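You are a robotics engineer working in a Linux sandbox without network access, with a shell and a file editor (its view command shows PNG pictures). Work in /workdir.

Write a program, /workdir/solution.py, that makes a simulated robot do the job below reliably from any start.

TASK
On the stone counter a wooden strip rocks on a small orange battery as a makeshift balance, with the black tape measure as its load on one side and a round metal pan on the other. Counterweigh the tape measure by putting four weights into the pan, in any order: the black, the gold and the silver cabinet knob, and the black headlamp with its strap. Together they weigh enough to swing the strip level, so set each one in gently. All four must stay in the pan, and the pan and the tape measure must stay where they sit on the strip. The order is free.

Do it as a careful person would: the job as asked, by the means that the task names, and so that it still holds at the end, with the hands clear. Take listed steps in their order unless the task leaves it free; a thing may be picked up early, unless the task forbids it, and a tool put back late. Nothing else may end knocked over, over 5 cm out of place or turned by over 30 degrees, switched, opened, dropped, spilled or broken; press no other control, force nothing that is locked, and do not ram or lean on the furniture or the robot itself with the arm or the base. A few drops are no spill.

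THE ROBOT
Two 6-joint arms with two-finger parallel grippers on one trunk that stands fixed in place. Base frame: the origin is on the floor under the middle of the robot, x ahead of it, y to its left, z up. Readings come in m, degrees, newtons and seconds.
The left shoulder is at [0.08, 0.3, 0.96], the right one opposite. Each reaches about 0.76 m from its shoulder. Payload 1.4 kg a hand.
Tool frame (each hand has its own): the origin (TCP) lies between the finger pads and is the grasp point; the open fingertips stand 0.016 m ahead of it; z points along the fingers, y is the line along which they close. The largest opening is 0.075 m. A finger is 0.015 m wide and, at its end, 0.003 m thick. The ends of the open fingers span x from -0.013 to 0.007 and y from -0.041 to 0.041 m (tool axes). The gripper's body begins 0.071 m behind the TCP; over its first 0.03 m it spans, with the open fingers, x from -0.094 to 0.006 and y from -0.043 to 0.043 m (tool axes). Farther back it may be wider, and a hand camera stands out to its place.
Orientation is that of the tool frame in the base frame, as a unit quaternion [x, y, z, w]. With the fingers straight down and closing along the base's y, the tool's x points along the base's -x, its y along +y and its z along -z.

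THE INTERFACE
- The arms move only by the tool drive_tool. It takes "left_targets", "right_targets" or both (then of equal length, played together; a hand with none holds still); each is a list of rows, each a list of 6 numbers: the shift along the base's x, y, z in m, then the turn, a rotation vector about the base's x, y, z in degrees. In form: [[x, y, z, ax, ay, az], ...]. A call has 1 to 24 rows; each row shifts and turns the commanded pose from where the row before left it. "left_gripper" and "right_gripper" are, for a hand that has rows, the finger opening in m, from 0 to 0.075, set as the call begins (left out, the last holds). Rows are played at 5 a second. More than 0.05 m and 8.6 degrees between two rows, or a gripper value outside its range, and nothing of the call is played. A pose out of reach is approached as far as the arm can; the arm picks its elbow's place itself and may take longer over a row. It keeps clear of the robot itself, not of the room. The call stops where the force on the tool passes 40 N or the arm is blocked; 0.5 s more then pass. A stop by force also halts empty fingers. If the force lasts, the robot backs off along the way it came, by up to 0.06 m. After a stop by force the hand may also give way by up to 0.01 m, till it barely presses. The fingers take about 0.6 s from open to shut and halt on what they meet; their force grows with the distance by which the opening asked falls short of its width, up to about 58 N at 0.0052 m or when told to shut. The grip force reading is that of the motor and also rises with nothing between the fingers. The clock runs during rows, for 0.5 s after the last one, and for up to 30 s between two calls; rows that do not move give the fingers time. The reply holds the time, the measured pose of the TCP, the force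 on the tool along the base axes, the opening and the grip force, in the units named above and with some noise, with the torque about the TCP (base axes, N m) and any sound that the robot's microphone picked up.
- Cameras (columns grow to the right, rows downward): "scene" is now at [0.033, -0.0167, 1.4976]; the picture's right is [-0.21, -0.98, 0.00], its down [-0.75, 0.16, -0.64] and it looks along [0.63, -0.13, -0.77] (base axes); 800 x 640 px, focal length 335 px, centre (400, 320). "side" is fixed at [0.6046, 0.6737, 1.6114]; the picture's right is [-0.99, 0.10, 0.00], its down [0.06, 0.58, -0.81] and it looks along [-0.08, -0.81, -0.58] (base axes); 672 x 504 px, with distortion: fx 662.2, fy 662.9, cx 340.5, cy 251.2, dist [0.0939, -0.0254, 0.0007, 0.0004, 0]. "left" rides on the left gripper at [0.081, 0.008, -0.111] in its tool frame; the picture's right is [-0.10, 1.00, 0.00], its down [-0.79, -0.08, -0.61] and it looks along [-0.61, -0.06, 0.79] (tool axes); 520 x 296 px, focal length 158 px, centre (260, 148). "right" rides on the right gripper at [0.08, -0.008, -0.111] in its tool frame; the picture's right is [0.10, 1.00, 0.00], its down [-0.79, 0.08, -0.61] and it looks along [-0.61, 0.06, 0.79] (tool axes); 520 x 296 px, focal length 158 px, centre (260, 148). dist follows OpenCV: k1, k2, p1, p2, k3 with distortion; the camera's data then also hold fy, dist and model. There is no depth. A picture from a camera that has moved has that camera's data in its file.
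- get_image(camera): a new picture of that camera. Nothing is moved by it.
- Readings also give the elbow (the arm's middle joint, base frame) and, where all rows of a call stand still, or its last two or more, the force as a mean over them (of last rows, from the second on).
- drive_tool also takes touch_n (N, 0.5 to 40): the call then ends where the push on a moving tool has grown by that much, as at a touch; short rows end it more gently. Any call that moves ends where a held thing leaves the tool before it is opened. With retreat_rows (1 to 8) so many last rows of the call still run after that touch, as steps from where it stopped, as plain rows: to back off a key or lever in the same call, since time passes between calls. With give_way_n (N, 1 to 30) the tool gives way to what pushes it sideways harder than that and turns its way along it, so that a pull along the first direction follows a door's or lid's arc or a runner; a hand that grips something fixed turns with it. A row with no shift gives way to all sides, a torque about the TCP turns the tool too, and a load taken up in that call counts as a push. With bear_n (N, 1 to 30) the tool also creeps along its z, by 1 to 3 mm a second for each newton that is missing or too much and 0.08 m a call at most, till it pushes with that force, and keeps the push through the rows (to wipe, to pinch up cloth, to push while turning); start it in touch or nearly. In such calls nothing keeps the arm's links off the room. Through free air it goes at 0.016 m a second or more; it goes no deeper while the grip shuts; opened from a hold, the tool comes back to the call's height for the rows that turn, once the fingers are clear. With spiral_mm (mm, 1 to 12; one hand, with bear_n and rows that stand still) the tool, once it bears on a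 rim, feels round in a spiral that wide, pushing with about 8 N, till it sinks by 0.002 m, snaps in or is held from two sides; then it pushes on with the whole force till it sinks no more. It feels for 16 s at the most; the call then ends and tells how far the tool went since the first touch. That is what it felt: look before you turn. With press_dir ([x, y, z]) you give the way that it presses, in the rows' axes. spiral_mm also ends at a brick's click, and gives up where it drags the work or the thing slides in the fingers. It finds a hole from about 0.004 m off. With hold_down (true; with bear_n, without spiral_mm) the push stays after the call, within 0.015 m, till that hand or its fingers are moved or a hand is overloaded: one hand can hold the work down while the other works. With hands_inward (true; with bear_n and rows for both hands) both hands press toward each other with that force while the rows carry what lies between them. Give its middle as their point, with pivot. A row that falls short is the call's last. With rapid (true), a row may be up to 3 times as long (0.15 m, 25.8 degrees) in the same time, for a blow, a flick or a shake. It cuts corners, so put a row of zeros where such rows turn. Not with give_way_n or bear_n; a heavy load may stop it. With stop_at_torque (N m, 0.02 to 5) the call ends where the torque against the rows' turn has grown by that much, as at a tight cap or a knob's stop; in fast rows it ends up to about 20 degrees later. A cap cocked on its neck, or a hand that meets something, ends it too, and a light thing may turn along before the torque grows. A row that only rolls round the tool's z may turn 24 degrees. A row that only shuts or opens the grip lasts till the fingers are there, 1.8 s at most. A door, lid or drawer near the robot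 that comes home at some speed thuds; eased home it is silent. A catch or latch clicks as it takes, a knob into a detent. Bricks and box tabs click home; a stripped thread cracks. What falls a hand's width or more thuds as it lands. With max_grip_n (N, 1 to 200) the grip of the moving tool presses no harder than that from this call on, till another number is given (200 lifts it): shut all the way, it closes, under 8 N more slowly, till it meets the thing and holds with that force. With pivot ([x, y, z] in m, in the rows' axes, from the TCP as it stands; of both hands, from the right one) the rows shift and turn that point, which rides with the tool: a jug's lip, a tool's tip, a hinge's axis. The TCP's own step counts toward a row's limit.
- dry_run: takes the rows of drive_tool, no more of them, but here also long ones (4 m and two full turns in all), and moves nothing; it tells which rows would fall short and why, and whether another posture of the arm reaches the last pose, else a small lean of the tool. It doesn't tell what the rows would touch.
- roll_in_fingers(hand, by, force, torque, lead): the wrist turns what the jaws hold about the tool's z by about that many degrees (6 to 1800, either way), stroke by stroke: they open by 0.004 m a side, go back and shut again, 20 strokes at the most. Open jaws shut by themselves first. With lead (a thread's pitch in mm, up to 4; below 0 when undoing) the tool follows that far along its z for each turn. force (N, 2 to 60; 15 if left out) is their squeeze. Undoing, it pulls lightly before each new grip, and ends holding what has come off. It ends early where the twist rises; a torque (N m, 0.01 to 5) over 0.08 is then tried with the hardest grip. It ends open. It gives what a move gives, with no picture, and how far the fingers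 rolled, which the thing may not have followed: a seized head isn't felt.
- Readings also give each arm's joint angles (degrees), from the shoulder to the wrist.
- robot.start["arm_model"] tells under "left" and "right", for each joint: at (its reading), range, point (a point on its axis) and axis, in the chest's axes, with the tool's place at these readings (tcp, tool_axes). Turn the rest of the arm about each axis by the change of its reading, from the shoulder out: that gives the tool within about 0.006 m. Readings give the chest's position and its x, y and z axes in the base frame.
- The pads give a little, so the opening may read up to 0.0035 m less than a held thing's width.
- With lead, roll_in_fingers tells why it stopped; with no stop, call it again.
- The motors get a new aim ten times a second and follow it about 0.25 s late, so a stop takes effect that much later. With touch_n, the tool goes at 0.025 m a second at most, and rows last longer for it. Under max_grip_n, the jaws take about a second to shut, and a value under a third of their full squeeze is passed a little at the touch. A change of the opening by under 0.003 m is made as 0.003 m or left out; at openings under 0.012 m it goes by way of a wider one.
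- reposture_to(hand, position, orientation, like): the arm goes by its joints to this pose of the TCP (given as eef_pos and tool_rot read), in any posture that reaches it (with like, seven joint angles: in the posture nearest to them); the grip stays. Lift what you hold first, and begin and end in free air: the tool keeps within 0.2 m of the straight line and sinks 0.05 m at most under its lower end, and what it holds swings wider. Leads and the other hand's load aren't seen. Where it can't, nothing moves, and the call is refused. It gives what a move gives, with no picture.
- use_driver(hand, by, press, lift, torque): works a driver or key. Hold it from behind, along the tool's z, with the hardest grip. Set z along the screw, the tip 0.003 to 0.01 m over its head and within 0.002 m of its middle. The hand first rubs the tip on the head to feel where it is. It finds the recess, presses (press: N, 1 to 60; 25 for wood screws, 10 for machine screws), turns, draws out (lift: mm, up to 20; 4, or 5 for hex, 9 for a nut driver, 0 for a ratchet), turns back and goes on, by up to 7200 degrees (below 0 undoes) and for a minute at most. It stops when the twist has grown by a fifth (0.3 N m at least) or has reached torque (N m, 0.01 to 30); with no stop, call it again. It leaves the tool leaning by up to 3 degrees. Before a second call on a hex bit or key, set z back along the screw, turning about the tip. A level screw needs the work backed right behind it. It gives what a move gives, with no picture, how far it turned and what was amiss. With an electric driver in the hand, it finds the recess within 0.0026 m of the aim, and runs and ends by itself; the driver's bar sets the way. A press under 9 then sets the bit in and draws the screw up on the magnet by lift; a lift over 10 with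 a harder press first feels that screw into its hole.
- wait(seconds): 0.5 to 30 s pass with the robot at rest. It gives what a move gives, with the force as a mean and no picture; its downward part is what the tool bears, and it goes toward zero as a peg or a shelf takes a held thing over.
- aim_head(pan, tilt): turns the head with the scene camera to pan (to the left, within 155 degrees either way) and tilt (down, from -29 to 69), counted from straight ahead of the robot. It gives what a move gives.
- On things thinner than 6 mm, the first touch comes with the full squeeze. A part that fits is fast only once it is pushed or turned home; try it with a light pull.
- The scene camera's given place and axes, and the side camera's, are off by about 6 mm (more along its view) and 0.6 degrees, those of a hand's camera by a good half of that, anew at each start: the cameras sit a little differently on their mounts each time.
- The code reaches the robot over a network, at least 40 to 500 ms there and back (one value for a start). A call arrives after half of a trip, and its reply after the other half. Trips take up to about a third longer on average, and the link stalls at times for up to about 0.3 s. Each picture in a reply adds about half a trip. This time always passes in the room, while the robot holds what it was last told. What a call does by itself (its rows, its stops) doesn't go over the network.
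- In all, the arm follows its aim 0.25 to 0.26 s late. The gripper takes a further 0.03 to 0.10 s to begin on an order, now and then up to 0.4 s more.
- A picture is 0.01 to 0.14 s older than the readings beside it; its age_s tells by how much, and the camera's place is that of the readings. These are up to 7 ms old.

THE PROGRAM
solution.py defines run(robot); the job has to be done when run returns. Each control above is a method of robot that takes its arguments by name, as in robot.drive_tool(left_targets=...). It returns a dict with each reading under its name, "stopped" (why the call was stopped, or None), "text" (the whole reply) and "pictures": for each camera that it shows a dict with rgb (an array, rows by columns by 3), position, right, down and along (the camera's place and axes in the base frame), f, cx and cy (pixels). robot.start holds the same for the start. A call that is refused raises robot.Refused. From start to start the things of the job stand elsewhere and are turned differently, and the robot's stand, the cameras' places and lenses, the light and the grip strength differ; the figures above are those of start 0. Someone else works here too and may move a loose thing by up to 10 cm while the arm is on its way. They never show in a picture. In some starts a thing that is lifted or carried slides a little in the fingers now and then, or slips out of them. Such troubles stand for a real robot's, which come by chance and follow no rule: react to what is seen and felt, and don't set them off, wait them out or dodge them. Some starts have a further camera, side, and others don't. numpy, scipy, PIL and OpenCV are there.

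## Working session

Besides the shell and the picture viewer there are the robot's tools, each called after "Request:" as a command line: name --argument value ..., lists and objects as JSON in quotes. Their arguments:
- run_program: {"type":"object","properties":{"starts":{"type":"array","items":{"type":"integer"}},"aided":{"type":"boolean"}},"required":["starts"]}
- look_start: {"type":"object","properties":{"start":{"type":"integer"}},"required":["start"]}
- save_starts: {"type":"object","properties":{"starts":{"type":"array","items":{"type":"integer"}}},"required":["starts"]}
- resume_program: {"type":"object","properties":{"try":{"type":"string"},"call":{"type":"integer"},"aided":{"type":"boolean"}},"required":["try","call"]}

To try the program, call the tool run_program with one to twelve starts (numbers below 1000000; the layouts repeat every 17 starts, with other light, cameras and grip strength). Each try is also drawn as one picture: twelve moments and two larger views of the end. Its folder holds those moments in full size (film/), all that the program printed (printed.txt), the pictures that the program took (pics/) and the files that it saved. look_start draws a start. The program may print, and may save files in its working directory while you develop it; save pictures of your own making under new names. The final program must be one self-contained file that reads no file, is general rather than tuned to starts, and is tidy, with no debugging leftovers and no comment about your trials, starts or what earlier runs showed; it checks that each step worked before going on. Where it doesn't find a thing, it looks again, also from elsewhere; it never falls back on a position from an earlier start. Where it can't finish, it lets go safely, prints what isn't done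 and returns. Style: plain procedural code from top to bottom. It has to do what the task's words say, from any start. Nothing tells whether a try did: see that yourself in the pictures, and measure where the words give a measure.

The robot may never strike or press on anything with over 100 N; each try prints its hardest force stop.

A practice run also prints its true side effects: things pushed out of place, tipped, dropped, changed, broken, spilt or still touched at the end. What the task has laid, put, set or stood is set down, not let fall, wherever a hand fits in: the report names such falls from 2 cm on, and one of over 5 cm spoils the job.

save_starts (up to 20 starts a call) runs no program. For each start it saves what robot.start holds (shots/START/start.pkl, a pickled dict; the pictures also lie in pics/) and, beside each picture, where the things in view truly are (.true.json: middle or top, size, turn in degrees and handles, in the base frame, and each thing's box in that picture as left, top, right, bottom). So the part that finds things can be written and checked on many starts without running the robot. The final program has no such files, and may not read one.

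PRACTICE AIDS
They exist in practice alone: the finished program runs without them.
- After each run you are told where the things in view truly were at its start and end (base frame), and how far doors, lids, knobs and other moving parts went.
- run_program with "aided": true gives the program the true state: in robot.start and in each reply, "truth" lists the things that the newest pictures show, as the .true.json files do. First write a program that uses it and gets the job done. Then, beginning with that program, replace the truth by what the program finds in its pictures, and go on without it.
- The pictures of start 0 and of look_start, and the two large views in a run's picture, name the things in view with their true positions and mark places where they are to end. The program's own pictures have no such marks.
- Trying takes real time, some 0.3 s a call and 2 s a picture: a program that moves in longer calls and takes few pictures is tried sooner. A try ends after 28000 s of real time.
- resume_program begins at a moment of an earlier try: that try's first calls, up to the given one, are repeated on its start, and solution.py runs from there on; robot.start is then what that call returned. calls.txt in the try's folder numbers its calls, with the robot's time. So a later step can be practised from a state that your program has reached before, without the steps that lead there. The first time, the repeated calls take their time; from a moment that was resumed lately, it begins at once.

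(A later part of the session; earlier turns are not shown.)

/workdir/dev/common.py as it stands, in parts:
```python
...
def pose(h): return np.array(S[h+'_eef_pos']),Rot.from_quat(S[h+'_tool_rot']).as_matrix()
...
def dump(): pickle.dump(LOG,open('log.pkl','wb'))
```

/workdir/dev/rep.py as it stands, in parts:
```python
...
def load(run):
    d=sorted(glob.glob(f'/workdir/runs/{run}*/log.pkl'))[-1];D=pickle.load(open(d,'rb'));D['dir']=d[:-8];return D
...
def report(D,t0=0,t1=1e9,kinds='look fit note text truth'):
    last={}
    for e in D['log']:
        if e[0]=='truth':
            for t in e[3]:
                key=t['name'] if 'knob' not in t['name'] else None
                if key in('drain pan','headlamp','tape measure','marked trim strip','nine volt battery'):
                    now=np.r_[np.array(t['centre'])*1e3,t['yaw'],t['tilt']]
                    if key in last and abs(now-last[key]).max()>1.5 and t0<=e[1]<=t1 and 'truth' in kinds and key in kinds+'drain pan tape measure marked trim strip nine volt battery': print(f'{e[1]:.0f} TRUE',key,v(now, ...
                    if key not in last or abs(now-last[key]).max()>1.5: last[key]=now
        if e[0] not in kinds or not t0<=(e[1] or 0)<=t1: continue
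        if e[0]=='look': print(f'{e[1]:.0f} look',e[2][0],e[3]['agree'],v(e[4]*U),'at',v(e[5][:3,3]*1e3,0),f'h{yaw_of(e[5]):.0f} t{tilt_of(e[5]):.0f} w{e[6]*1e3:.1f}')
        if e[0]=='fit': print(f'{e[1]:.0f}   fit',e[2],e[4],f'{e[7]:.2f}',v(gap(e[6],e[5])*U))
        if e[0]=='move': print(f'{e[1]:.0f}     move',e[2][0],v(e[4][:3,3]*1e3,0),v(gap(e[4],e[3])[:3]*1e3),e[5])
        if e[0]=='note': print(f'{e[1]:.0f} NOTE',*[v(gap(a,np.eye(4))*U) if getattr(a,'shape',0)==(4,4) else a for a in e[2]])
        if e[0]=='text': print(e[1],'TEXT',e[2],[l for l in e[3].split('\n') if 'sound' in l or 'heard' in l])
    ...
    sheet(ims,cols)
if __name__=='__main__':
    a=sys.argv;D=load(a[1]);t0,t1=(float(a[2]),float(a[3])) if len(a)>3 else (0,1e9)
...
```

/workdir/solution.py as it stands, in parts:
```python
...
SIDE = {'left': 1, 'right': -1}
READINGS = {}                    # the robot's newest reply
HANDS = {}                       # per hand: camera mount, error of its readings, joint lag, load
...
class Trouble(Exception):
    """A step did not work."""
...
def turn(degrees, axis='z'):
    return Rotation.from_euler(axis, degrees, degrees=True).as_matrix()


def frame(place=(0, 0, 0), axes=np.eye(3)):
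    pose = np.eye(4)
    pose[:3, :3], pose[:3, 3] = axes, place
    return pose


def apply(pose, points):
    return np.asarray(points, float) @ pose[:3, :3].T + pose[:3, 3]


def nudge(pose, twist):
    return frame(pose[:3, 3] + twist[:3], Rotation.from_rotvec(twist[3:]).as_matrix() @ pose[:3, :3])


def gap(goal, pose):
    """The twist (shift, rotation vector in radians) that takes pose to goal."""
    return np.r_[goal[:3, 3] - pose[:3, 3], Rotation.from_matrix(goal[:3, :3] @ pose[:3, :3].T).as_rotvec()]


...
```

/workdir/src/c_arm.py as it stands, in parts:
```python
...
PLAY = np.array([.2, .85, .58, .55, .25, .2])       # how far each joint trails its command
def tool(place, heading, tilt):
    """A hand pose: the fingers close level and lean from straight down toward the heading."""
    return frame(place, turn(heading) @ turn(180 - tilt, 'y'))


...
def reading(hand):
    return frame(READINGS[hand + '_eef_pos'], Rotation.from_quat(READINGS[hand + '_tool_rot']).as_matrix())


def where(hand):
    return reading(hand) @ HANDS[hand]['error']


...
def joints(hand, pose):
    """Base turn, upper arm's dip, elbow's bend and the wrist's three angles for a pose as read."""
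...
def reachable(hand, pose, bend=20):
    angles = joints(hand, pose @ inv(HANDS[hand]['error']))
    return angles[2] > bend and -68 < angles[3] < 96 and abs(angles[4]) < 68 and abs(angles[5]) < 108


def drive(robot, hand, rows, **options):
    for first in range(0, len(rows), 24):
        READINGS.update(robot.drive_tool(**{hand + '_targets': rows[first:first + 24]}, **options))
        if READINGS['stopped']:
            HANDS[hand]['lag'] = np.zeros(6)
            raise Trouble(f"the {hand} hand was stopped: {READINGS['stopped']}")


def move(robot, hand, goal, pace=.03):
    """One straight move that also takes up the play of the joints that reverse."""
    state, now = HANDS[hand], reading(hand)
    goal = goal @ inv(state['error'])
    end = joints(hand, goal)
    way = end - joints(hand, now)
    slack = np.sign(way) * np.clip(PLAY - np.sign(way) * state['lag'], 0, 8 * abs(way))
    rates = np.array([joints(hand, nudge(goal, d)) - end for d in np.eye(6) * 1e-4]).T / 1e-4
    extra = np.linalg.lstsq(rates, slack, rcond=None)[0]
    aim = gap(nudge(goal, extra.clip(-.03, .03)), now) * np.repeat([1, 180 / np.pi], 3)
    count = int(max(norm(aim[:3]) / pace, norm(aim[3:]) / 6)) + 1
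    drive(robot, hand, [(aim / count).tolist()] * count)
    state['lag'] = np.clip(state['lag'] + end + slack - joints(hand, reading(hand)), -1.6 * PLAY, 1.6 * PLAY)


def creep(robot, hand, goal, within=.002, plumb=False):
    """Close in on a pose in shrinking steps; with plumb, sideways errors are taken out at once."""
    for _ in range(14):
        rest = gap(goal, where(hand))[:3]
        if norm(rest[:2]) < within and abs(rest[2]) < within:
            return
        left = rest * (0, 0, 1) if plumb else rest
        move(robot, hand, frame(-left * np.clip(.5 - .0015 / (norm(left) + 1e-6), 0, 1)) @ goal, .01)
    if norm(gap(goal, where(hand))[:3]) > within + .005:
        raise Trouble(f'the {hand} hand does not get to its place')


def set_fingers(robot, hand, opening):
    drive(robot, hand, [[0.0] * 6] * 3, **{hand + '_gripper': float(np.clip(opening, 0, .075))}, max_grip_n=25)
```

View /workdir/v/a.png

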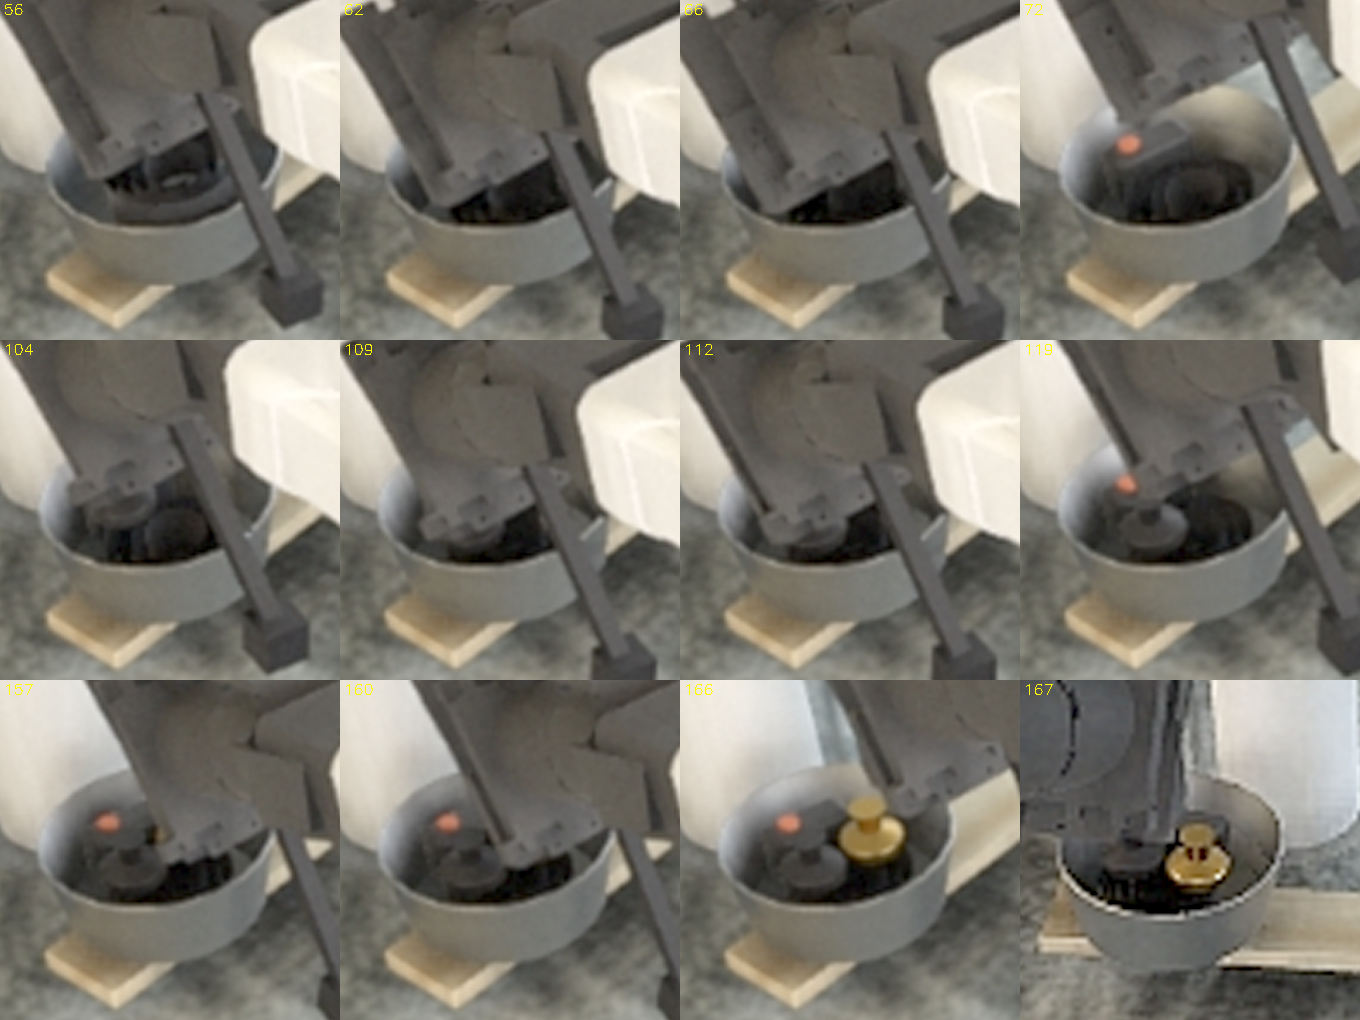

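```bash
cd /workdir/dev; python3 - <<'E'
exec(open('rep.py').read().split("if __name__")[0])
D=load('007');last=None
for e in D['log']:
    if e[0]=='truth' and e[1]>55:
        x=[(t['centre'],t['yaw']) for t in e[3] if t['name']=='drain pan']
        if x and x!=last: print(e[1],x);last=x
report(D,60,79,'move');report(D,109,120,'move')
E
```

```text
59.0 [([0.66, 0.15, 0.98], -90.0)]
67.3 [([0.661, 0.151, 0.981], -90.0)]
75.5 [([0.663, 0.152, 0.981], -88.0)]
79.9 [([0.664, 0.153, 0.981], -88.0)]
112.8 [([0.665, 0.153, 0.981], -89.0)]
116.2 [([0.665, 0.153, 0.98], -89.0)]
142.5 [([0.665, 0.152, 0.98], -89.0)]
61     move l [691 155 1015] [9.5 -1.8 -11.2] [-7.4, 0.7, -2.7]
62     move l [683 156 1016] [1.1 -0.5 3.8] [9.7, -2.2, 0.5]
63     move l [681 157 1020] [-0.6 0.7 6.6] [12.8, -3.6, 2.0]
64     move l [681 157 1018] [-1.1 0.3 3.2] [-2.9, 0.4, -1.6]
65     move l [682 157 1003] [0.4 0.1 -10.6] [-11.1, 3.1, -5.4]
66     move l [681 157 1010] [-0.7 0.9 0.1] [14.5, -4.2, 3.9]
67     move l [681 158 1014] [-1.2 1.9 0.9] [0.2, -0.2, -0.5]
70     move l [685 157 1008] [0.3 -0.9 6.8] [12.1, -3.3, 3.0]
70     move l [685 160 1000] [-0.0 2.4 0.7] [8.3, -2.9, 1.8]
71     move l [685 159 998] [-0.4 0.8 3.2] [6.1, -1.5, 0.8]
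72     move l [685 157 994] [-0.0 -0.4 0.7] [13.2, -3.3, 1.8]
78     move l [693 157 1030] [4.6 -0.9 7.3] [12.2, -3.3, 3.2]
79     move l [690 157 1047] [1.4 -0.7 5.0] [6.2, -1.7, 2.7]
110     move l [663 182 1037] [-0.3 -0.7 -8.8] [-7.7, 1.6, -3.0]
112     move l [666 181 1021] [1.7 -1.5 -4.5] [15.1, -2.6, 5.0]
113     move l [665 184 1018] [0.5 1.2 -0.3] [4.9, -2.3, 2.3]
119     move l [666 183 1041] [1.1 0.8 3.7] [-1.8, -0.4, -0.4]
119     move l [666 182 1046] [0.9 -0.7 -3.6] [-5.2, 2.5, -1.2]
```

```bash
cd /workdir; python3 - <<'E'
import re
s=open('src/c_arm.py').read()
a=s.index("def move(robot");b=s.index("def set_fingers")
s=s[:a]+'''def move(robot, hand, goal, pace=.03):
    """One straight move that also takes up the play of the joints that reverse."""
    state, now = HANDS[hand], reading(hand)
    goal = goal @ inv(state['error'])
    end = joints(hand, goal)
    way = end - joints(hand, now)
    slack = PLAY * np.clip(way / .1, -1, 1) - state['lag']
    slack[(abs(way) > .1) & (slack * way < 0)] = 0
    rates = np.array([joints(hand, nudge(goal, d)) - end for d in np.eye(6) * 1e-4]).T / 1e-4
    extra = np.linalg.lstsq(rates, slack, rcond=None)[0]
    aim = gap(nudge(goal, extra.clip(-.05, .05)), now) * np.repeat([1, 180 / np.pi], 3)
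    count = int(max(norm(aim[:3]) / pace, norm(aim[3:]) / 6)) + 1
    drive(robot, hand, [(aim / count).tolist()] * count)
    state['lag'] = np.clip(state['lag'] + end + slack - joints(hand, reading(hand)), -1.6 * PLAY, 1.6 * PLAY)


def swung(hand, pose, height):
    """The pose that the shoulder joint alone makes of a pose, to bring the hand to that height."""
    error = HANDS[hand]['error']
    base = frame((.06, .3 * SIDE[hand], .96), turn(joints(hand, pose @ inv(error))[0])) @ frame((.02, 0, 0))
    out, _, up = apply(inv(base), pose[:3, 3])
    angle = np.arctan2(up, out) - np.arcsin((height - .96) / np.hypot(out, up))
    return base @ frame(axes=turn(np.degrees(angle), 'y')) @ inv(base) @ pose


def align(robot, hand, goal, height, within=.0012):
    """Bring the hand to where a dip of the shoulder from about that height ends at the goal."""
    for _ in range(8):
        now = where(hand)
        miss = gap(goal, swung(hand, now, goal[2, 3]))
        if norm(miss[:2]) < within and norm(miss[3:]) < .03:
            return
        move(robot, hand, swung(hand, goal, np.clip(now[2, 3], height - .003, height + .003)), .01)


def dip(robot, hand, height):
    """Lower the hand by the shoulder alone, in shrinking steps, so that no joint reverses."""
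    for _ in range(12):
        rest = where(hand)[2, 3] - height
        if rest < .0012:
            return
        move(robot, hand, swung(hand, where(hand), height + max(0, .45 * rest - .002)), .008)
    raise Trouble(f'the {hand} hand does not come down')


def rise(robot, hand, height):
    if height > where(hand)[2, 3]:
        move(robot, hand, swung(hand, where(hand), height), .012)


'''+s[b:]
open('src/c_arm.py','w').write(s)
E
cat src/[a-c]_*.py > solution.py; cat >> solution.py <<'E'
import pickle
def run(robot):
    READINGS.update(robot.start);h='left';LOG=[];HANDS[h]=dict(error=np.eye(4),lag=np.zeros(6))
    global move
    m=move
    def move(robot,hand,goal,*a):
        m(robot,hand,goal,*a);LOG.append((tag,gap(where(h),goal),gap(where(h),G),HANDS[h]['lag'].copy()))
    try:
        tag='x';G=np.eye(4);move(robot,h,tool(reading(h)[:3,3]*[1,1,0]+[-.03,0,.97],0,0))
        for P,bend in (([0.6,0.3,0.99],35),([0.68,0.3,1.0],22),([0.75,0.3,1.0],22)):
            G=next(T for T in (tool(P,0,t) for t in range(20,80)) if reachable(h,T,bend))
            for k in range(2):
                tag='x';move(robot,h,swung(h,frame((-.06,.06*k-.03,0))@G,1.06));move(robot,h,swung(h,G,1.05))
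                tag='align';align(robot,h,G,1.05)
                tag='dip';dip(robot,h,P[2])
                tag='rise';rise(robot,h,1.05)
    finally: pickle.dump(LOG,open('log.pkl','wb'))
E
```

```text
(no output)
```

Request:
run_program --starts '[34]' --aided true

```text
start 34: the program ran to its end; ended at 76 s after 51 calls; force stops 0; side effects: none; picture: runs/008_start34/film.png
truly, at the start (base frame, m): cabinet knob middle [0.583, -0.084, 0.928], turned 121.0 degrees; drain pan middle [0.71, 0.1, 0.98], turned -90.0 degrees; cabinet knob middle [0.599, -0.151, 0.928], turned -164.0 degrees; cabinet knob middle [0.61, -0.317, 0.928], turned -93.0 degrees; headlamp middle [0.588, 0.037, 0.933], turned 112.0 degrees; tape measure middle [0.71, -0.24, 0.953], turned -90.0 degrees; cap nut middle [0.772, 0.337, 0.919], turned -90.0 degrees; nine volt battery middle [0.71, -0.08, 0.923], turned 0.0 degrees; marked trim strip middle [0.71, -0.081, 0.939], turned -90.0 degrees; cap nut middle [0.781, 0.314, 0.919], turned -90.0 degrees
truly, at the end (base frame, m): cabinet knob middle [0.583, -0.084, 0.928], turned 121.0 degrees; drain pan middle [0.71, 0.1, 0.98], turned -90.0 degrees; cabinet knob middle [0.599, -0.151, 0.928], turned -164.0 degrees; cabinet knob middle [0.61, -0.317, 0.928], turned -93.0 degrees; headlamp middle [0.588, 0.037, 0.933], turned 112.0 degrees; tape measure middle [0.71, -0.24, 0.953], turned -90.0 degrees; cap nut middle [0.781, 0.314, 0.919], turned -90.0 degrees; cap nut middle [0.772, 0.337, 0.919], turned -90.0 degrees; lamp bracket middle [0.851, 0.276, 0.935], turned -70.0 degrees; pendant lamp middle [0.85, 0.056, 1.662], turned -90.0 degrees; nine volt battery middle [0.71, -0.08, 0.923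], turned 0.0 degrees; marked trim strip middle [0.71, -0.081, 0.939], turned -90.0 degrees
```

```bash
cd /workdir; python3 - <<'E'
import pickle,numpy as np,glob
np.set_printoptions(linewidth=200,suppress=True)
for t,a,b,l in pickle.load(open(sorted(glob.glob('runs/008*/log.pkl'))[0],'rb')):
    if t!='x': print(t,np.round(a[:3]*1e3,1),np.round(b[:3]*1e3,1),l[1:4].round(1))
    else: print('-')
E
```

```text
-
-
-
dip [ 0.3 -0.9 -6.9] [-0.8 -1.  16.2] [ 0.5 -0.8  0.6]
dip [ 0.9 -0.1 -3.4] [ 1.  -1.1  1.9] [ 0.8 -0.7  0.7]
dip [ 0.4 -0.5 -3.1] [ 1.5 -1.6 -3.1] [ 0.7 -0.4  0.4]
rise [ 0.3  0.2 -2.9] [-5.3 -1.4 57.1] [-0.7 -0.8  0.7]
-
-
align [1.5 0.8 0.5] [-5.   0.8 57.5] [ 0.8 -0.4  0.8]
align [ 0.8 -0.3 -0.3] [-5.7 -0.3 57.2] [-0.8  0.3  0.1]
dip [ 0.3 -0.8 -1.2] [-0.8 -1.1 22.5] [ 1.1 -0.7  0.7]
dip [ 0.9  0.1 -1.2] [ 1.4 -1.   6.9] [ 1.2 -0.7  0.8]
dip [1.2 0.1 0.4] [ 3.  -0.9  1.5] [ 1.3 -0.2  0.5]
dip [ 0.8  0.1 -2.7] [ 3.9 -0.8 -2.7] [ 1.1 -0.2  0.3]
rise [-0.3 -0.7  1. ] [-3.5 -1.5 61. ] [-0.2 -0.9  0.9]
-
-
align [ 1.3 -0.3  0.5] [-4.3 -0.3 51.3] [ 0.1  0.9 -0.8]
align [-0.1 -0.5 -2.1] [-5.7 -0.5 49.2] [-0.8  0.5 -0.5]
dip [-0.7 -0.2 -2.7] [-2.8 -0.7 17.4] [ 0.8 -0.4 -0. ]
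dip [-0.8 -0.4  0.3] [-2.6 -1.1  6.1] [ 1.4 -0.9  0.8]
dip [ 0.  -1.5 -7.8] [-2.2 -2.6 -7.1] [ 0.4  0.5 -0.5]
rise [-0.3  0.5  0.7] [-8.4 -2.1 50.7] [-0.7 -0.3  0.1]
-
-
align [2.  0.5 1.1] [-3.1  0.5 49.1] [ 0.5  0.9 -0.5]
align [ 1.3  0.9 -4.8] [-4.   0.9 44.3] [-0.9 -0.1  0.3]
dip [-0.4 -0.3  3.3] [-1.3  0.6 21.2] [ 1.4 -0.9  0.7]
dip [ 0.8  0.6 -4. ] [0.7 1.2 3.5] [ 1.3 -0.8  0.8]
dip [ 0.9  1.1 -2.6] [ 1.8  2.3 -2.6] [ 1.2 -0.5  0.6]
rise [-0.1 -0.8 -3.1] [-3.9  1.5 46.9] [-0.7 -0.9  0.6]
-
-
align [ 0.7 -2.2  1.8] [-3.9 -2.2 49.9] [ 0.7  0.9 -0.3]
align [ 1.3  2.3 -1.1] [-3.6  2.3 48.8] [-1.3  0.9 -0.6]
align [-1.  -0.7  1.8] [-5.7 -0.7 50.6] [-0.7  0.1  0.1]
dip [0.2 1.5 2.3] [-2.1  0.8 23.1] [ 1.  -0.1  0.3]
dip [-0.4  1.   2.8] [-1.3  1.8 11.2] [ 1.4 -0.9  0.7]
dip [ 1.2  0.1 -8.1] [ 0.5  1.9 -5.1] [ 0.3  0.7 -0.3]
rise [-0.5 -0.4 -5.3] [-5.2  1.5 44.7] [-1.  -0.3 -0.2]
-
-
align [-0.2  1.5 -4.8] [-5.   1.5 44.5] [ 1.1 -0.5  0.1]
align [-0.8 -0.6 -3.8] [-5.3 -0.6 43.2] [ 1.1 -0.9  0.5]
align [1.2 1.4 5.1] [-3.3  1.4 52.1] [ 0.  -0.1 -0.5]
align [-0.4  0.3 -2.7] [-5.6  0.3 49.4] [-0.9  0.5 -0.2]
dip [-1.7  1.3  3. ] [-4.   1.6 23.2] [ 1.4 -0.9  0.4]
dip [ 0.2  0.4 -4.4] [-2.6  2.   4. ] [ 1.3 -0.7  0.5]
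dip [  0.3   0.8 -10.7] [ -2.    2.8 -10.7] [ 0.3  0.3 -0.3]
rise [-0.6  0.5 -4.2] [-8.   3.3 45.8] [-0.8 -0.8  0.3]
```

```bash
cd /workdir; python3 - <<'E'
s=open('src/c_arm.py').read()
s=s.replace("""    state['lag'] = np.clip(state['lag'] + end + slack - joints(hand, reading(hand)), -1.6 * PLAY, 1.6 * PLAY)
""","""    moved = joints(hand, reading(hand)) - end + way
    state['lag'] = np.where(abs(moved) > .35 * PLAY, np.sign(moved) * PLAY,
                            np.clip(state['lag'] + way + slack - moved, -PLAY, PLAY))
""")
open('src/c_arm.py','w').write(s)
t=open('solution.py').read();t=t[t.index('import pickle\ndef run'):]
open('dev/x2.py','w').write(t)
E
cat src/[a-c]_*.py dev/x2.py > solution.py
```

```text
(no output)
```

Request:
run_program --starts '[34]' --aided true

```text
start 34: the program ran to its end; ended at 88 s after 63 calls; force stops 0; side effects: none; picture: runs/009_start34/film.png
truly, at the start (base frame, m): cabinet knob middle [0.583, -0.084, 0.928], turned 121.0 degrees; drain pan middle [0.71, 0.1, 0.98], turned -90.0 degrees; cabinet knob middle [0.599, -0.151, 0.928], turned -164.0 degrees; cabinet knob middle [0.61, -0.317, 0.928], turned -93.0 degrees; headlamp middle [0.588, 0.037, 0.933], turned 112.0 degrees; tape measure middle [0.71, -0.24, 0.953], turned -90.0 degrees; cap nut middle [0.772, 0.337, 0.919], turned -90.0 degrees; nine volt battery middle [0.71, -0.08, 0.923], turned 0.0 degrees; marked trim strip middle [0.71, -0.081, 0.939], turned -90.0 degrees; cap nut middle [0.781, 0.314, 0.919], turned -90.0 degrees
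truly, at the end (base frame, m): cabinet knob middle [0.583, -0.084, 0.928], turned 121.0 degrees; drain pan middle [0.71, 0.1, 0.98], turned -90.0 degrees; cabinet knob middle [0.599, -0.151, 0.928], turned -164.0 degrees; cabinet knob middle [0.61, -0.317, 0.928], turned -93.0 degrees; headlamp middle [0.588, 0.037, 0.933], turned 112.0 degrees; tape measure middle [0.71, -0.24, 0.953], turned -90.0 degrees; cap nut middle [0.781, 0.314, 0.919], turned -90.0 degrees; cap nut middle [0.772, 0.337, 0.919], turned -90.0 degrees; lamp bracket middle [0.851, 0.276, 0.935], turned -70.0 degrees; pendant lamp middle [0.85, 0.056, 1.662], turned -90.0 degrees; nine volt battery middle [0.71, -0.08, 0.923], turned 0.0 degrees; marked trim strip middle [0.71, -0.081, 0.939], turned -90.0 degrees
```

```bash
cd /workdir; cat > dev/t17.py <<'E'
import pickle,numpy as np,glob,sys
np.set_printoptions(linewidth=200,suppress=True)
for t,a,b,l in pickle.load(open(sorted(glob.glob(f'/workdir/runs/{sys.argv[1]}*/log.pkl'))[0],'rb')):
    if t!='x': print(t,np.round(a[:3]*1e3,1),np.round(b[:3]*1e3,1),l[1:4].round(1))
E
python3 dev/t17.py 009
```

```text
align [ 0.9 -1.3  1.7] [-5.6 -1.3 58.7] [ 0.8 -0.6  0.6]
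align [ 0.2  1.8 -0.8] [-6.5  1.8 57.9] [-0.8  0.6 -0.6]
align [-0.9 -0.7  0.6] [-7.5 -0.7 58.5] [ 0.8 -0.6  0.6]
dip [ 0.4 -0.1 -0. ] [-2.4 -0.8 24.3] [ 0.8  0.6 -0.6]
dip [-0.3  0.4  0.3] [-1.3 -0.4  9.2] [ 0.8 -0.1 -0. ]
dip [ 0.1 -0.4  3.6] [-0.7 -0.8  5.7] [ 0.8 -0.6  0.6]
dip [-0.  -0.2 -2.1] [-0.4 -1.  -1.5] [ 0.8  0.6 -0.6]
rise [-1.   2.   1.3] [-8.5  1.  61.3] [-0.8  0.1  0.6]
align [ 2.7  0.4 -0.5] [-3.8  0.4 56.5] [ 0.8 -0.6 -0.6]
align [-3.9  0.8 -1.2] [-10.4   0.8  55.8] [ 0.6 -0.6  0.6]
align [ 0.1 -1.  -1.6] [-6.4 -1.  55.4] [-0.8  0.6 -0.6]
dip [ 0.5  0.7 -0.2] [-1.5 -0.3 22.7] [ 0.8 -0.6  0.6]
dip [ 0.3 -0.9 -1.6] [ 0.1 -1.2  6.6] [ 0.8  0.6 -0.6]
dip [ 0.2 -0.1  1.1] [ 0.7 -1.3  2.1] [ 0.8  0.1 -0. ]
dip [ 0.3 -1.3  0.2] [ 1.1 -2.6  0.2] [ 0.8 -0.6  0.6]
rise [-1.4  1.2  1.4] [-7.2 -1.4 61.4] [-0.8  0.6 -0.6]
dip [ 0.6 -0.6  0.2] [-1.4 -0.3 20.7] [ 0.8 -0.2 -0.6]
dip [-0.9  0.6 -2.1] [-1.1  0.3  5.2] [ 0.8 -0.6  0.6]
dip [ 0.7 -0.4 -2.7] [-0.1 -0.1 -2.4] [ 0.8 -0.   0.2]
rise [-1.  -0.6 -3.6] [-6.7 -0.7 46.4] [-0.8 -0.2  0.6]
align [1.4 1.1 1.5] [-3.6  1.1 48.5] [ 0.8 -0.6  0.6]
align [1.1 0.6 0.4] [-4.1  0.6 48.9] [-0.8  0.6 -0.6]
align [ 0.1  1.4 -1.5] [-5.2  1.4 47.4] [-0.8  0.6 -0.6]
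align [-1.9 -1.5 -0.6] [-7.  -1.5 46.8] [ 0.8 -0.6  0.6]
align [2.1 1.8 3.4] [-2.9  1.8 50.4] [ 0.8 -0.6  0.6]
align [ 2.1 -0.5 -4.5] [-3.4 -0.5 45.9] [-0.8  0.6 -0.6]
align [-1.1  1.3  5.5] [-6.1  1.3 52.5] [ 0.8 -0.6  0.6]
align [ 0.2 -1.7  0.6] [-5.6 -1.7 53.1] [-0.8  0.6 -0.6]
dip [ 0.1  0.4 -2. ] [-1.4 -1.3 19.9] [ 0.8  0.6 -0.6]
dip [-0.4  0.4  5.1] [-0.6 -0.9 12.1] [ 0.8 -0.6  0.6]
dip [ 0.3  0.7 -4.7] [ 0.4 -0.2 -1.3] [ 0.8  0.6 -0.6]
rise [-1.9  0.3  1.1] [-7.   0.1 51.1] [-0.8 -0.2  0.6]
align [ 0.4 -1.4  2.2] [-4.3 -1.4 50.7] [ 0.8 -0.6  0.6]
align [ 0.7  1.5 -4.3] [-4.3  1.5 46.4] [-0.8  0.6 -0.6]
align [-0.3 -2.9 -2.3] [-4.8 -2.9 44.7] [ 0.8 -0.6  0.6]
align [-0.  2.  5.] [-4.5  2.  52. ] [ 0.8 -0.6  0.6]
align [-0.1 -1.2 -1.8] [-5.2 -1.2 50.2] [-0.8  0.6 -0.6]
align [-0.6  2.2  1.2] [-5.5  2.2 51.4] [ 0.8 -0.6  0.6]
align [ 0.5 -2.4  3.6] [-4.6 -2.4 55. ] [-0.8  0.6 -0.6]
align [-0.3  2.3 -2.9] [-5.6  2.3 50.1] [ 0.8 -0.6  0.6]
dip [ 0.9 -1.7 -0.3] [-1.4  0.6 20.2] [ 0.8 -0.1 -0.6]
dip [-0.7  1.  -1.5] [-1.   1.6  5.6] [ 0.8 -0.6  0.6]
dip [ 0.3 -0.6 -4.8] [-0.4  1.  -4.3] [ 0.8 -0.1  0.1]
rise [-1.4  0.7 -1.3] [-6.9  1.7 48.7] [-0.8  0.6 -0.6]
align [-0.2  0.6  1.4] [-4.7  0.6 48.4] [ 0.8 -0.6  0.6]
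dip [0.  0.2 0.5] [-1.5  0.8 20.3] [ 0.8  0.6 -0.6]
dip [ 0.9 -0.7 -0.8] [0.5 0.1 6.3] [ 0.8 -0.6  0.6]
dip [0.5 0.5 0.8] [1.4 0.6 1.6] [0.8 0.  0.2]
dip [ 0.6 -2.  -0.3] [ 2.1 -1.4 -0.3] [ 0.8 -0.6  0. ]
rise [-2.2  0.5 -1.8] [-5.  -0.9 48.2] [-0.8  0.6 -0.6]
```

```bash
cd /workdir; python3 - <<'E'
s=open('src/c_arm.py').read()
s=s.replace("""    slack[(abs(way) > .1) & (slack * way < 0)] = 0
""","""    slack[slack * way <= 0] = 0
""").replace("    slack = PLAY * np.clip(way / .1, -1, 1) - state['lag']\n","    slack = np.clip(PLAY * np.sign(way) - state['lag'], -10 * abs(way), 10 * abs(way))\n").replace("    slack[slack * way <= 0] = 0\n","")
open('src/c_arm.py','w').write(s)
E
cat > dev/x2.py <<'E'
import pickle
def run(robot):
    READINGS.update(robot.start);h='left';LOG=[];HANDS[h]=dict(error=np.eye(4),lag=np.zeros(6))
    global move
    m=move;P0=PLAY.copy()
    def move(robot,hand,goal,*a):
        q=joints(h,where(h));l=HANDS[h]['lag'].copy()
        m(robot,hand,goal,*a);LOG.append((tag,var,ip,gap(where(h),goal),gap(where(h),G),l,joints(h,goal)-q,joints(h,where(h))-q,PLAY.copy()))
    try:
        tag='x';var=ip=0;G=np.eye(4);move(robot,h,tool(reading(h)[:3,3]*[1,1,0]+[-.03,0,.97],0,0))
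        for ip,(P,bend) in enumerate((([0.6,0.3,0.99],35),([0.68,0.3,1.0],22),([0.75,0.3,1.0],22))):
            G=next(T for T in (tool(P,0,t) for t in range(20,80)) if reachable(h,T,bend))
            for var,f in enumerate(([1]*6,[.6,.85,.7,.7,.6,.6])):
              PLAY[:]=P0*f
              for k in range(4):
                tag='x';move(robot,h,swung(h,frame((-.06,.02*k-.03,0))@G,1.06));move(robot,h,swung(h,G,1.05))
                tag='align';align(robot,h,G,1.05)
                tag='dip';dip(robot,h,P[2])
                tag='rise';rise(robot,h,1.05)
    finally: pickle.dump(LOG,open('log.pkl','wb'))
E
cat src/[a-c]_*.py dev/x2.py > solution.py; cat > dev/t17.py <<'E'
import pickle,numpy as np,glob,sys
np.set_printoptions(linewidth=200,suppress=True)
for f in sorted(glob.glob(f'/workdir/runs/{sys.argv[1]}*/log.pkl')):
  L=pickle.load(open(f,'rb'))
  for var in (0,1):
    for t in('align','dip','rise'):
        E=np.array([l[3][:3] for l in L if l[0]==t and l[1]==var])*1e3;print(var,t,len(E),'mean',E.mean(0).round(1),'sd',E.std(0).round(1))
    F=np.array([a[4][:3] for a,b in zip(L,L[1:]) if a[0]=='dip' and b[0]=='rise' and a[1]==var])*1e3;print(F.T.round(1))
  for j in range(6):
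    r=[(np.clip(l[8][j]*np.sign(l[6][j])-l[5][j],-10*abs(l[6][j]),10*abs(l[6][j]))+l[6][j]-l[7][j])*np.sign(l[6][j])/2 for l in L if l[5][j]*l[6][j]<0 and abs(l[5][j])>=l[8][j]*.99 and l[7][j]*np.sign(l[6][j])>.15]
    print(j,len(r),np.round(np.percentile(r,[20,50,80]),2) if r else '')
E
```

```text
(no output)
```

Request:
run_program --starts '[34,39]' --aided true

```text
start 34: the program ran to its end; ended at 296 s after 216 calls; force stops 0; side effects: none; picture: runs/010_start34/film.png
truly, at the start (base frame, m): cabinet knob middle [0.583, -0.084, 0.928], turned 121.0 degrees; drain pan middle [0.71, 0.1, 0.98], turned -90.0 degrees; cabinet knob middle [0.599, -0.151, 0.928], turned -164.0 degrees; cabinet knob middle [0.61, -0.317, 0.928], turned -93.0 degrees; headlamp middle [0.588, 0.037, 0.933], turned 112.0 degrees; tape measure middle [0.71, -0.24, 0.953], turned -90.0 degrees; cap nut middle [0.772, 0.337, 0.919], turned -90.0 degrees; nine volt battery middle [0.71, -0.08, 0.923], turned 0.0 degrees; marked trim strip middle [0.71, -0.081, 0.939], turned -90.0 degrees; cap nut middle [0.781, 0.314, 0.919], turned -90.0 degrees
truly, at the end (base frame, m): cabinet knob middle [0.583, -0.084, 0.928], turned 121.0 degrees; drain pan middle [0.71, 0.1, 0.98], turned -90.0 degrees; cabinet knob middle [0.599, -0.151, 0.928], turned -164.0 degrees; cabinet knob middle [0.61, -0.317, 0.928], turned -93.0 degrees; headlamp middle [0.588, 0.037, 0.933], turned 112.0 degrees; tape measure middle [0.71, -0.24, 0.953], turned -90.0 degrees; cap nut middle [0.781, 0.314, 0.919], turned -90.0 degrees; cap nut middle [0.772, 0.337, 0.919], turned -90.0 degrees; lamp bracket middle [0.851, 0.276, 0.935], turned -70.0 degrees; pendant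 lamp middle [0.85, 0.056, 1.662], turned -90.0 degrees; nine volt battery middle [0.71, -0.08, 0.923], turned 0.0 degrees; marked trim strip middle [0.71, -0.081, 0.939], turned -90.0 degrees

start 39: the program ran to its end; ended at 230 s after 201 calls; force stops 0; side effects: none; picture: runs/010_start39/film.png
truly, at the start (base frame, m): cabinet knob middle [0.583, -0.075, 0.928], turned 63.0 degrees; drain pan middle [0.66, 0.15, 0.98], turned -90.0 degrees; cabinet knob middle [0.542, -0.134, 0.928], turned -33.0 degrees; cabinet knob middle [0.568, -0.265, 0.928], turned 146.0 degrees; headlamp middle [0.54, 0.086, 0.933], turned -80.0 degrees; tape measure middle [0.66, -0.19, 0.953], turned -90.0 degrees; nine volt battery middle [0.66, -0.03, 0.923], turned 0.0 degrees; marked trim strip middle [0.66, -0.031, 0.939], turned -90.0 degrees; lamp bracket middle [0.801, 0.326, 0.935], turned -70.0 degrees
truly, at the end (base frame, m): cabinet knob middle [0.583, -0.075, 0.928], turned 63.0 degrees; drain pan middle [0.66, 0.15, 0.98], turned -90.0 degrees; cabinet knob middle [0.542, -0.134, 0.928], turned -33.0 degrees; cabinet knob middle [0.568, -0.265, 0.928], turned 146.0 degrees; headlamp middle [0.54, 0.086, 0.933], turned -80.0 degrees; tape measure middle [0.66, -0.19, 0.953], turned -90.0 degrees; lamp bracket middle [0.801, 0.326, 0.935], turned -70.0 degrees; pendant lamp middle [0.8, 0.106, 1.662], turned -90.0 degrees; marked trim strip middle [0.66, -0.031, 0.939], turned -90.0 degrees; nine volt battery middle [0.66, -0.03, 0.923], turned 0.0 degrees
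```

```bash
cd /workdir; python3 dev/t17.py 010
```

```text
0 align 31 mean [ 0.  -0.1 -0.2] sd [1.9 1.2 4.9]
0 dip 44 mean [0.1 0.1 0.2] sd [0.6 0.5 2.9]
0 rise 12 mean [-0.9  0.  -0.8] sd [0.5 0.5 2.5]
[[ 0.8 -7.1  1.1 -1.2 -0.1  2.3  1.8  0.1 -0.4  0.9  1.6  1.3]
 [-0.2 -3.   0.4  2.4  0.1  0.9 -1.4  0.5  0.8  1.1 -0.1  0.2]
 [-0.3 -5.5  0.  -1.7  0.9  1.1 -3.1 -0.4  0.2 -0.5 -0.3 -3.9]]
1 align 24 mean [0.1 0.  0.4] sd [1.1 0.7 3.6]
1 dip 44 mean [ 0.  -0.   0.4] sd [0.7 0.4 2.3]
1 rise 12 mean [-0.4  0.3 -3. ] sd [0.6 0.4 3. ]
[[ 1.5 -2.7  0.9  0.8  1.   1.7 -1.8  0.2  0.4  2.3  0.8  1.6]
 [ 0.5  0.1 -0.2 -0.6 -0.8 -0.1 -0.1 -0.8  1.5 -0.2 -0.5  0.1]
 [ 0.9 -0.7  0.  -1.1 -1.9  0.9 -3.2 -1.5 -0.5  0.1  0.3  1.1]]
0 59 [0.08 0.13 0.19]
1 66 [0.65 0.84 1.03]
2 71 [-0.21  0.32  1.04]
3 80 [-0.13  0.24  0.63]
4 65 [0.04 0.13 0.26]
5 39 [0.09 0.19 0.34]
0 align 24 mean [-0.1 -0.1 -0.3] sd [1.4 1.8 5.6]
0 dip 44 mean [ 0.1 -0.1  0.3] sd [0.8 0.7 1.8]
0 rise 12 mean [-1.1  0.   0.1] sd [0.8 0.9 2.7]
[[ 1.   0.2 -0.2  0.8  0.5 -0.4 -1.1  0.6  2.4  0.2 -0.1  3.7]
 [-0.5  2.5 -1.2 -2.1  0.6 -1.3 -1.5 -2.2  0.   1.5 -5.7  1.5]
 [-0.3  0.  -1.2 -1.5  0.3  0.5 -2.7 -1.8 -1.4 -1.2  0.8 -2.8]]
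1 align 14 mean [ 0.5 -0.1 -0.4] sd [0.7 0.7 3.2]
1 dip 46 mean [-0.1  0.   0.4] sd [0.7 0.7 3. ]
1 rise 12 mean [-0.8 -0.2 -2.1] sd [0.7 0.8 1.9]
[[ 0.3 -0.4  0.2  0.3  1.9 -2.3  2.  -0.5 -1.2  0.5  1.   0.8]
 [-1.5 -1.3  1.4  0.7  0.4 -1.3  2.2 -0.6 -1.   2.  -0.4  1.1]
 [ 0.5 -0.6 -1.6 -2.1 -1.2  0.3 -1.2 -0.5 -5.5 -4.4  0.6  0.4]]
0 57 [0.06 0.11 0.17]
1 64 [0.52 0.75 1.01]
2 63 [-0.26  0.07  0.77]
3 75 [-0.25  0.16  0.51]
4 52 [0.   0.14 0.23]
5 34 [0.12 0.24 0.34]
```

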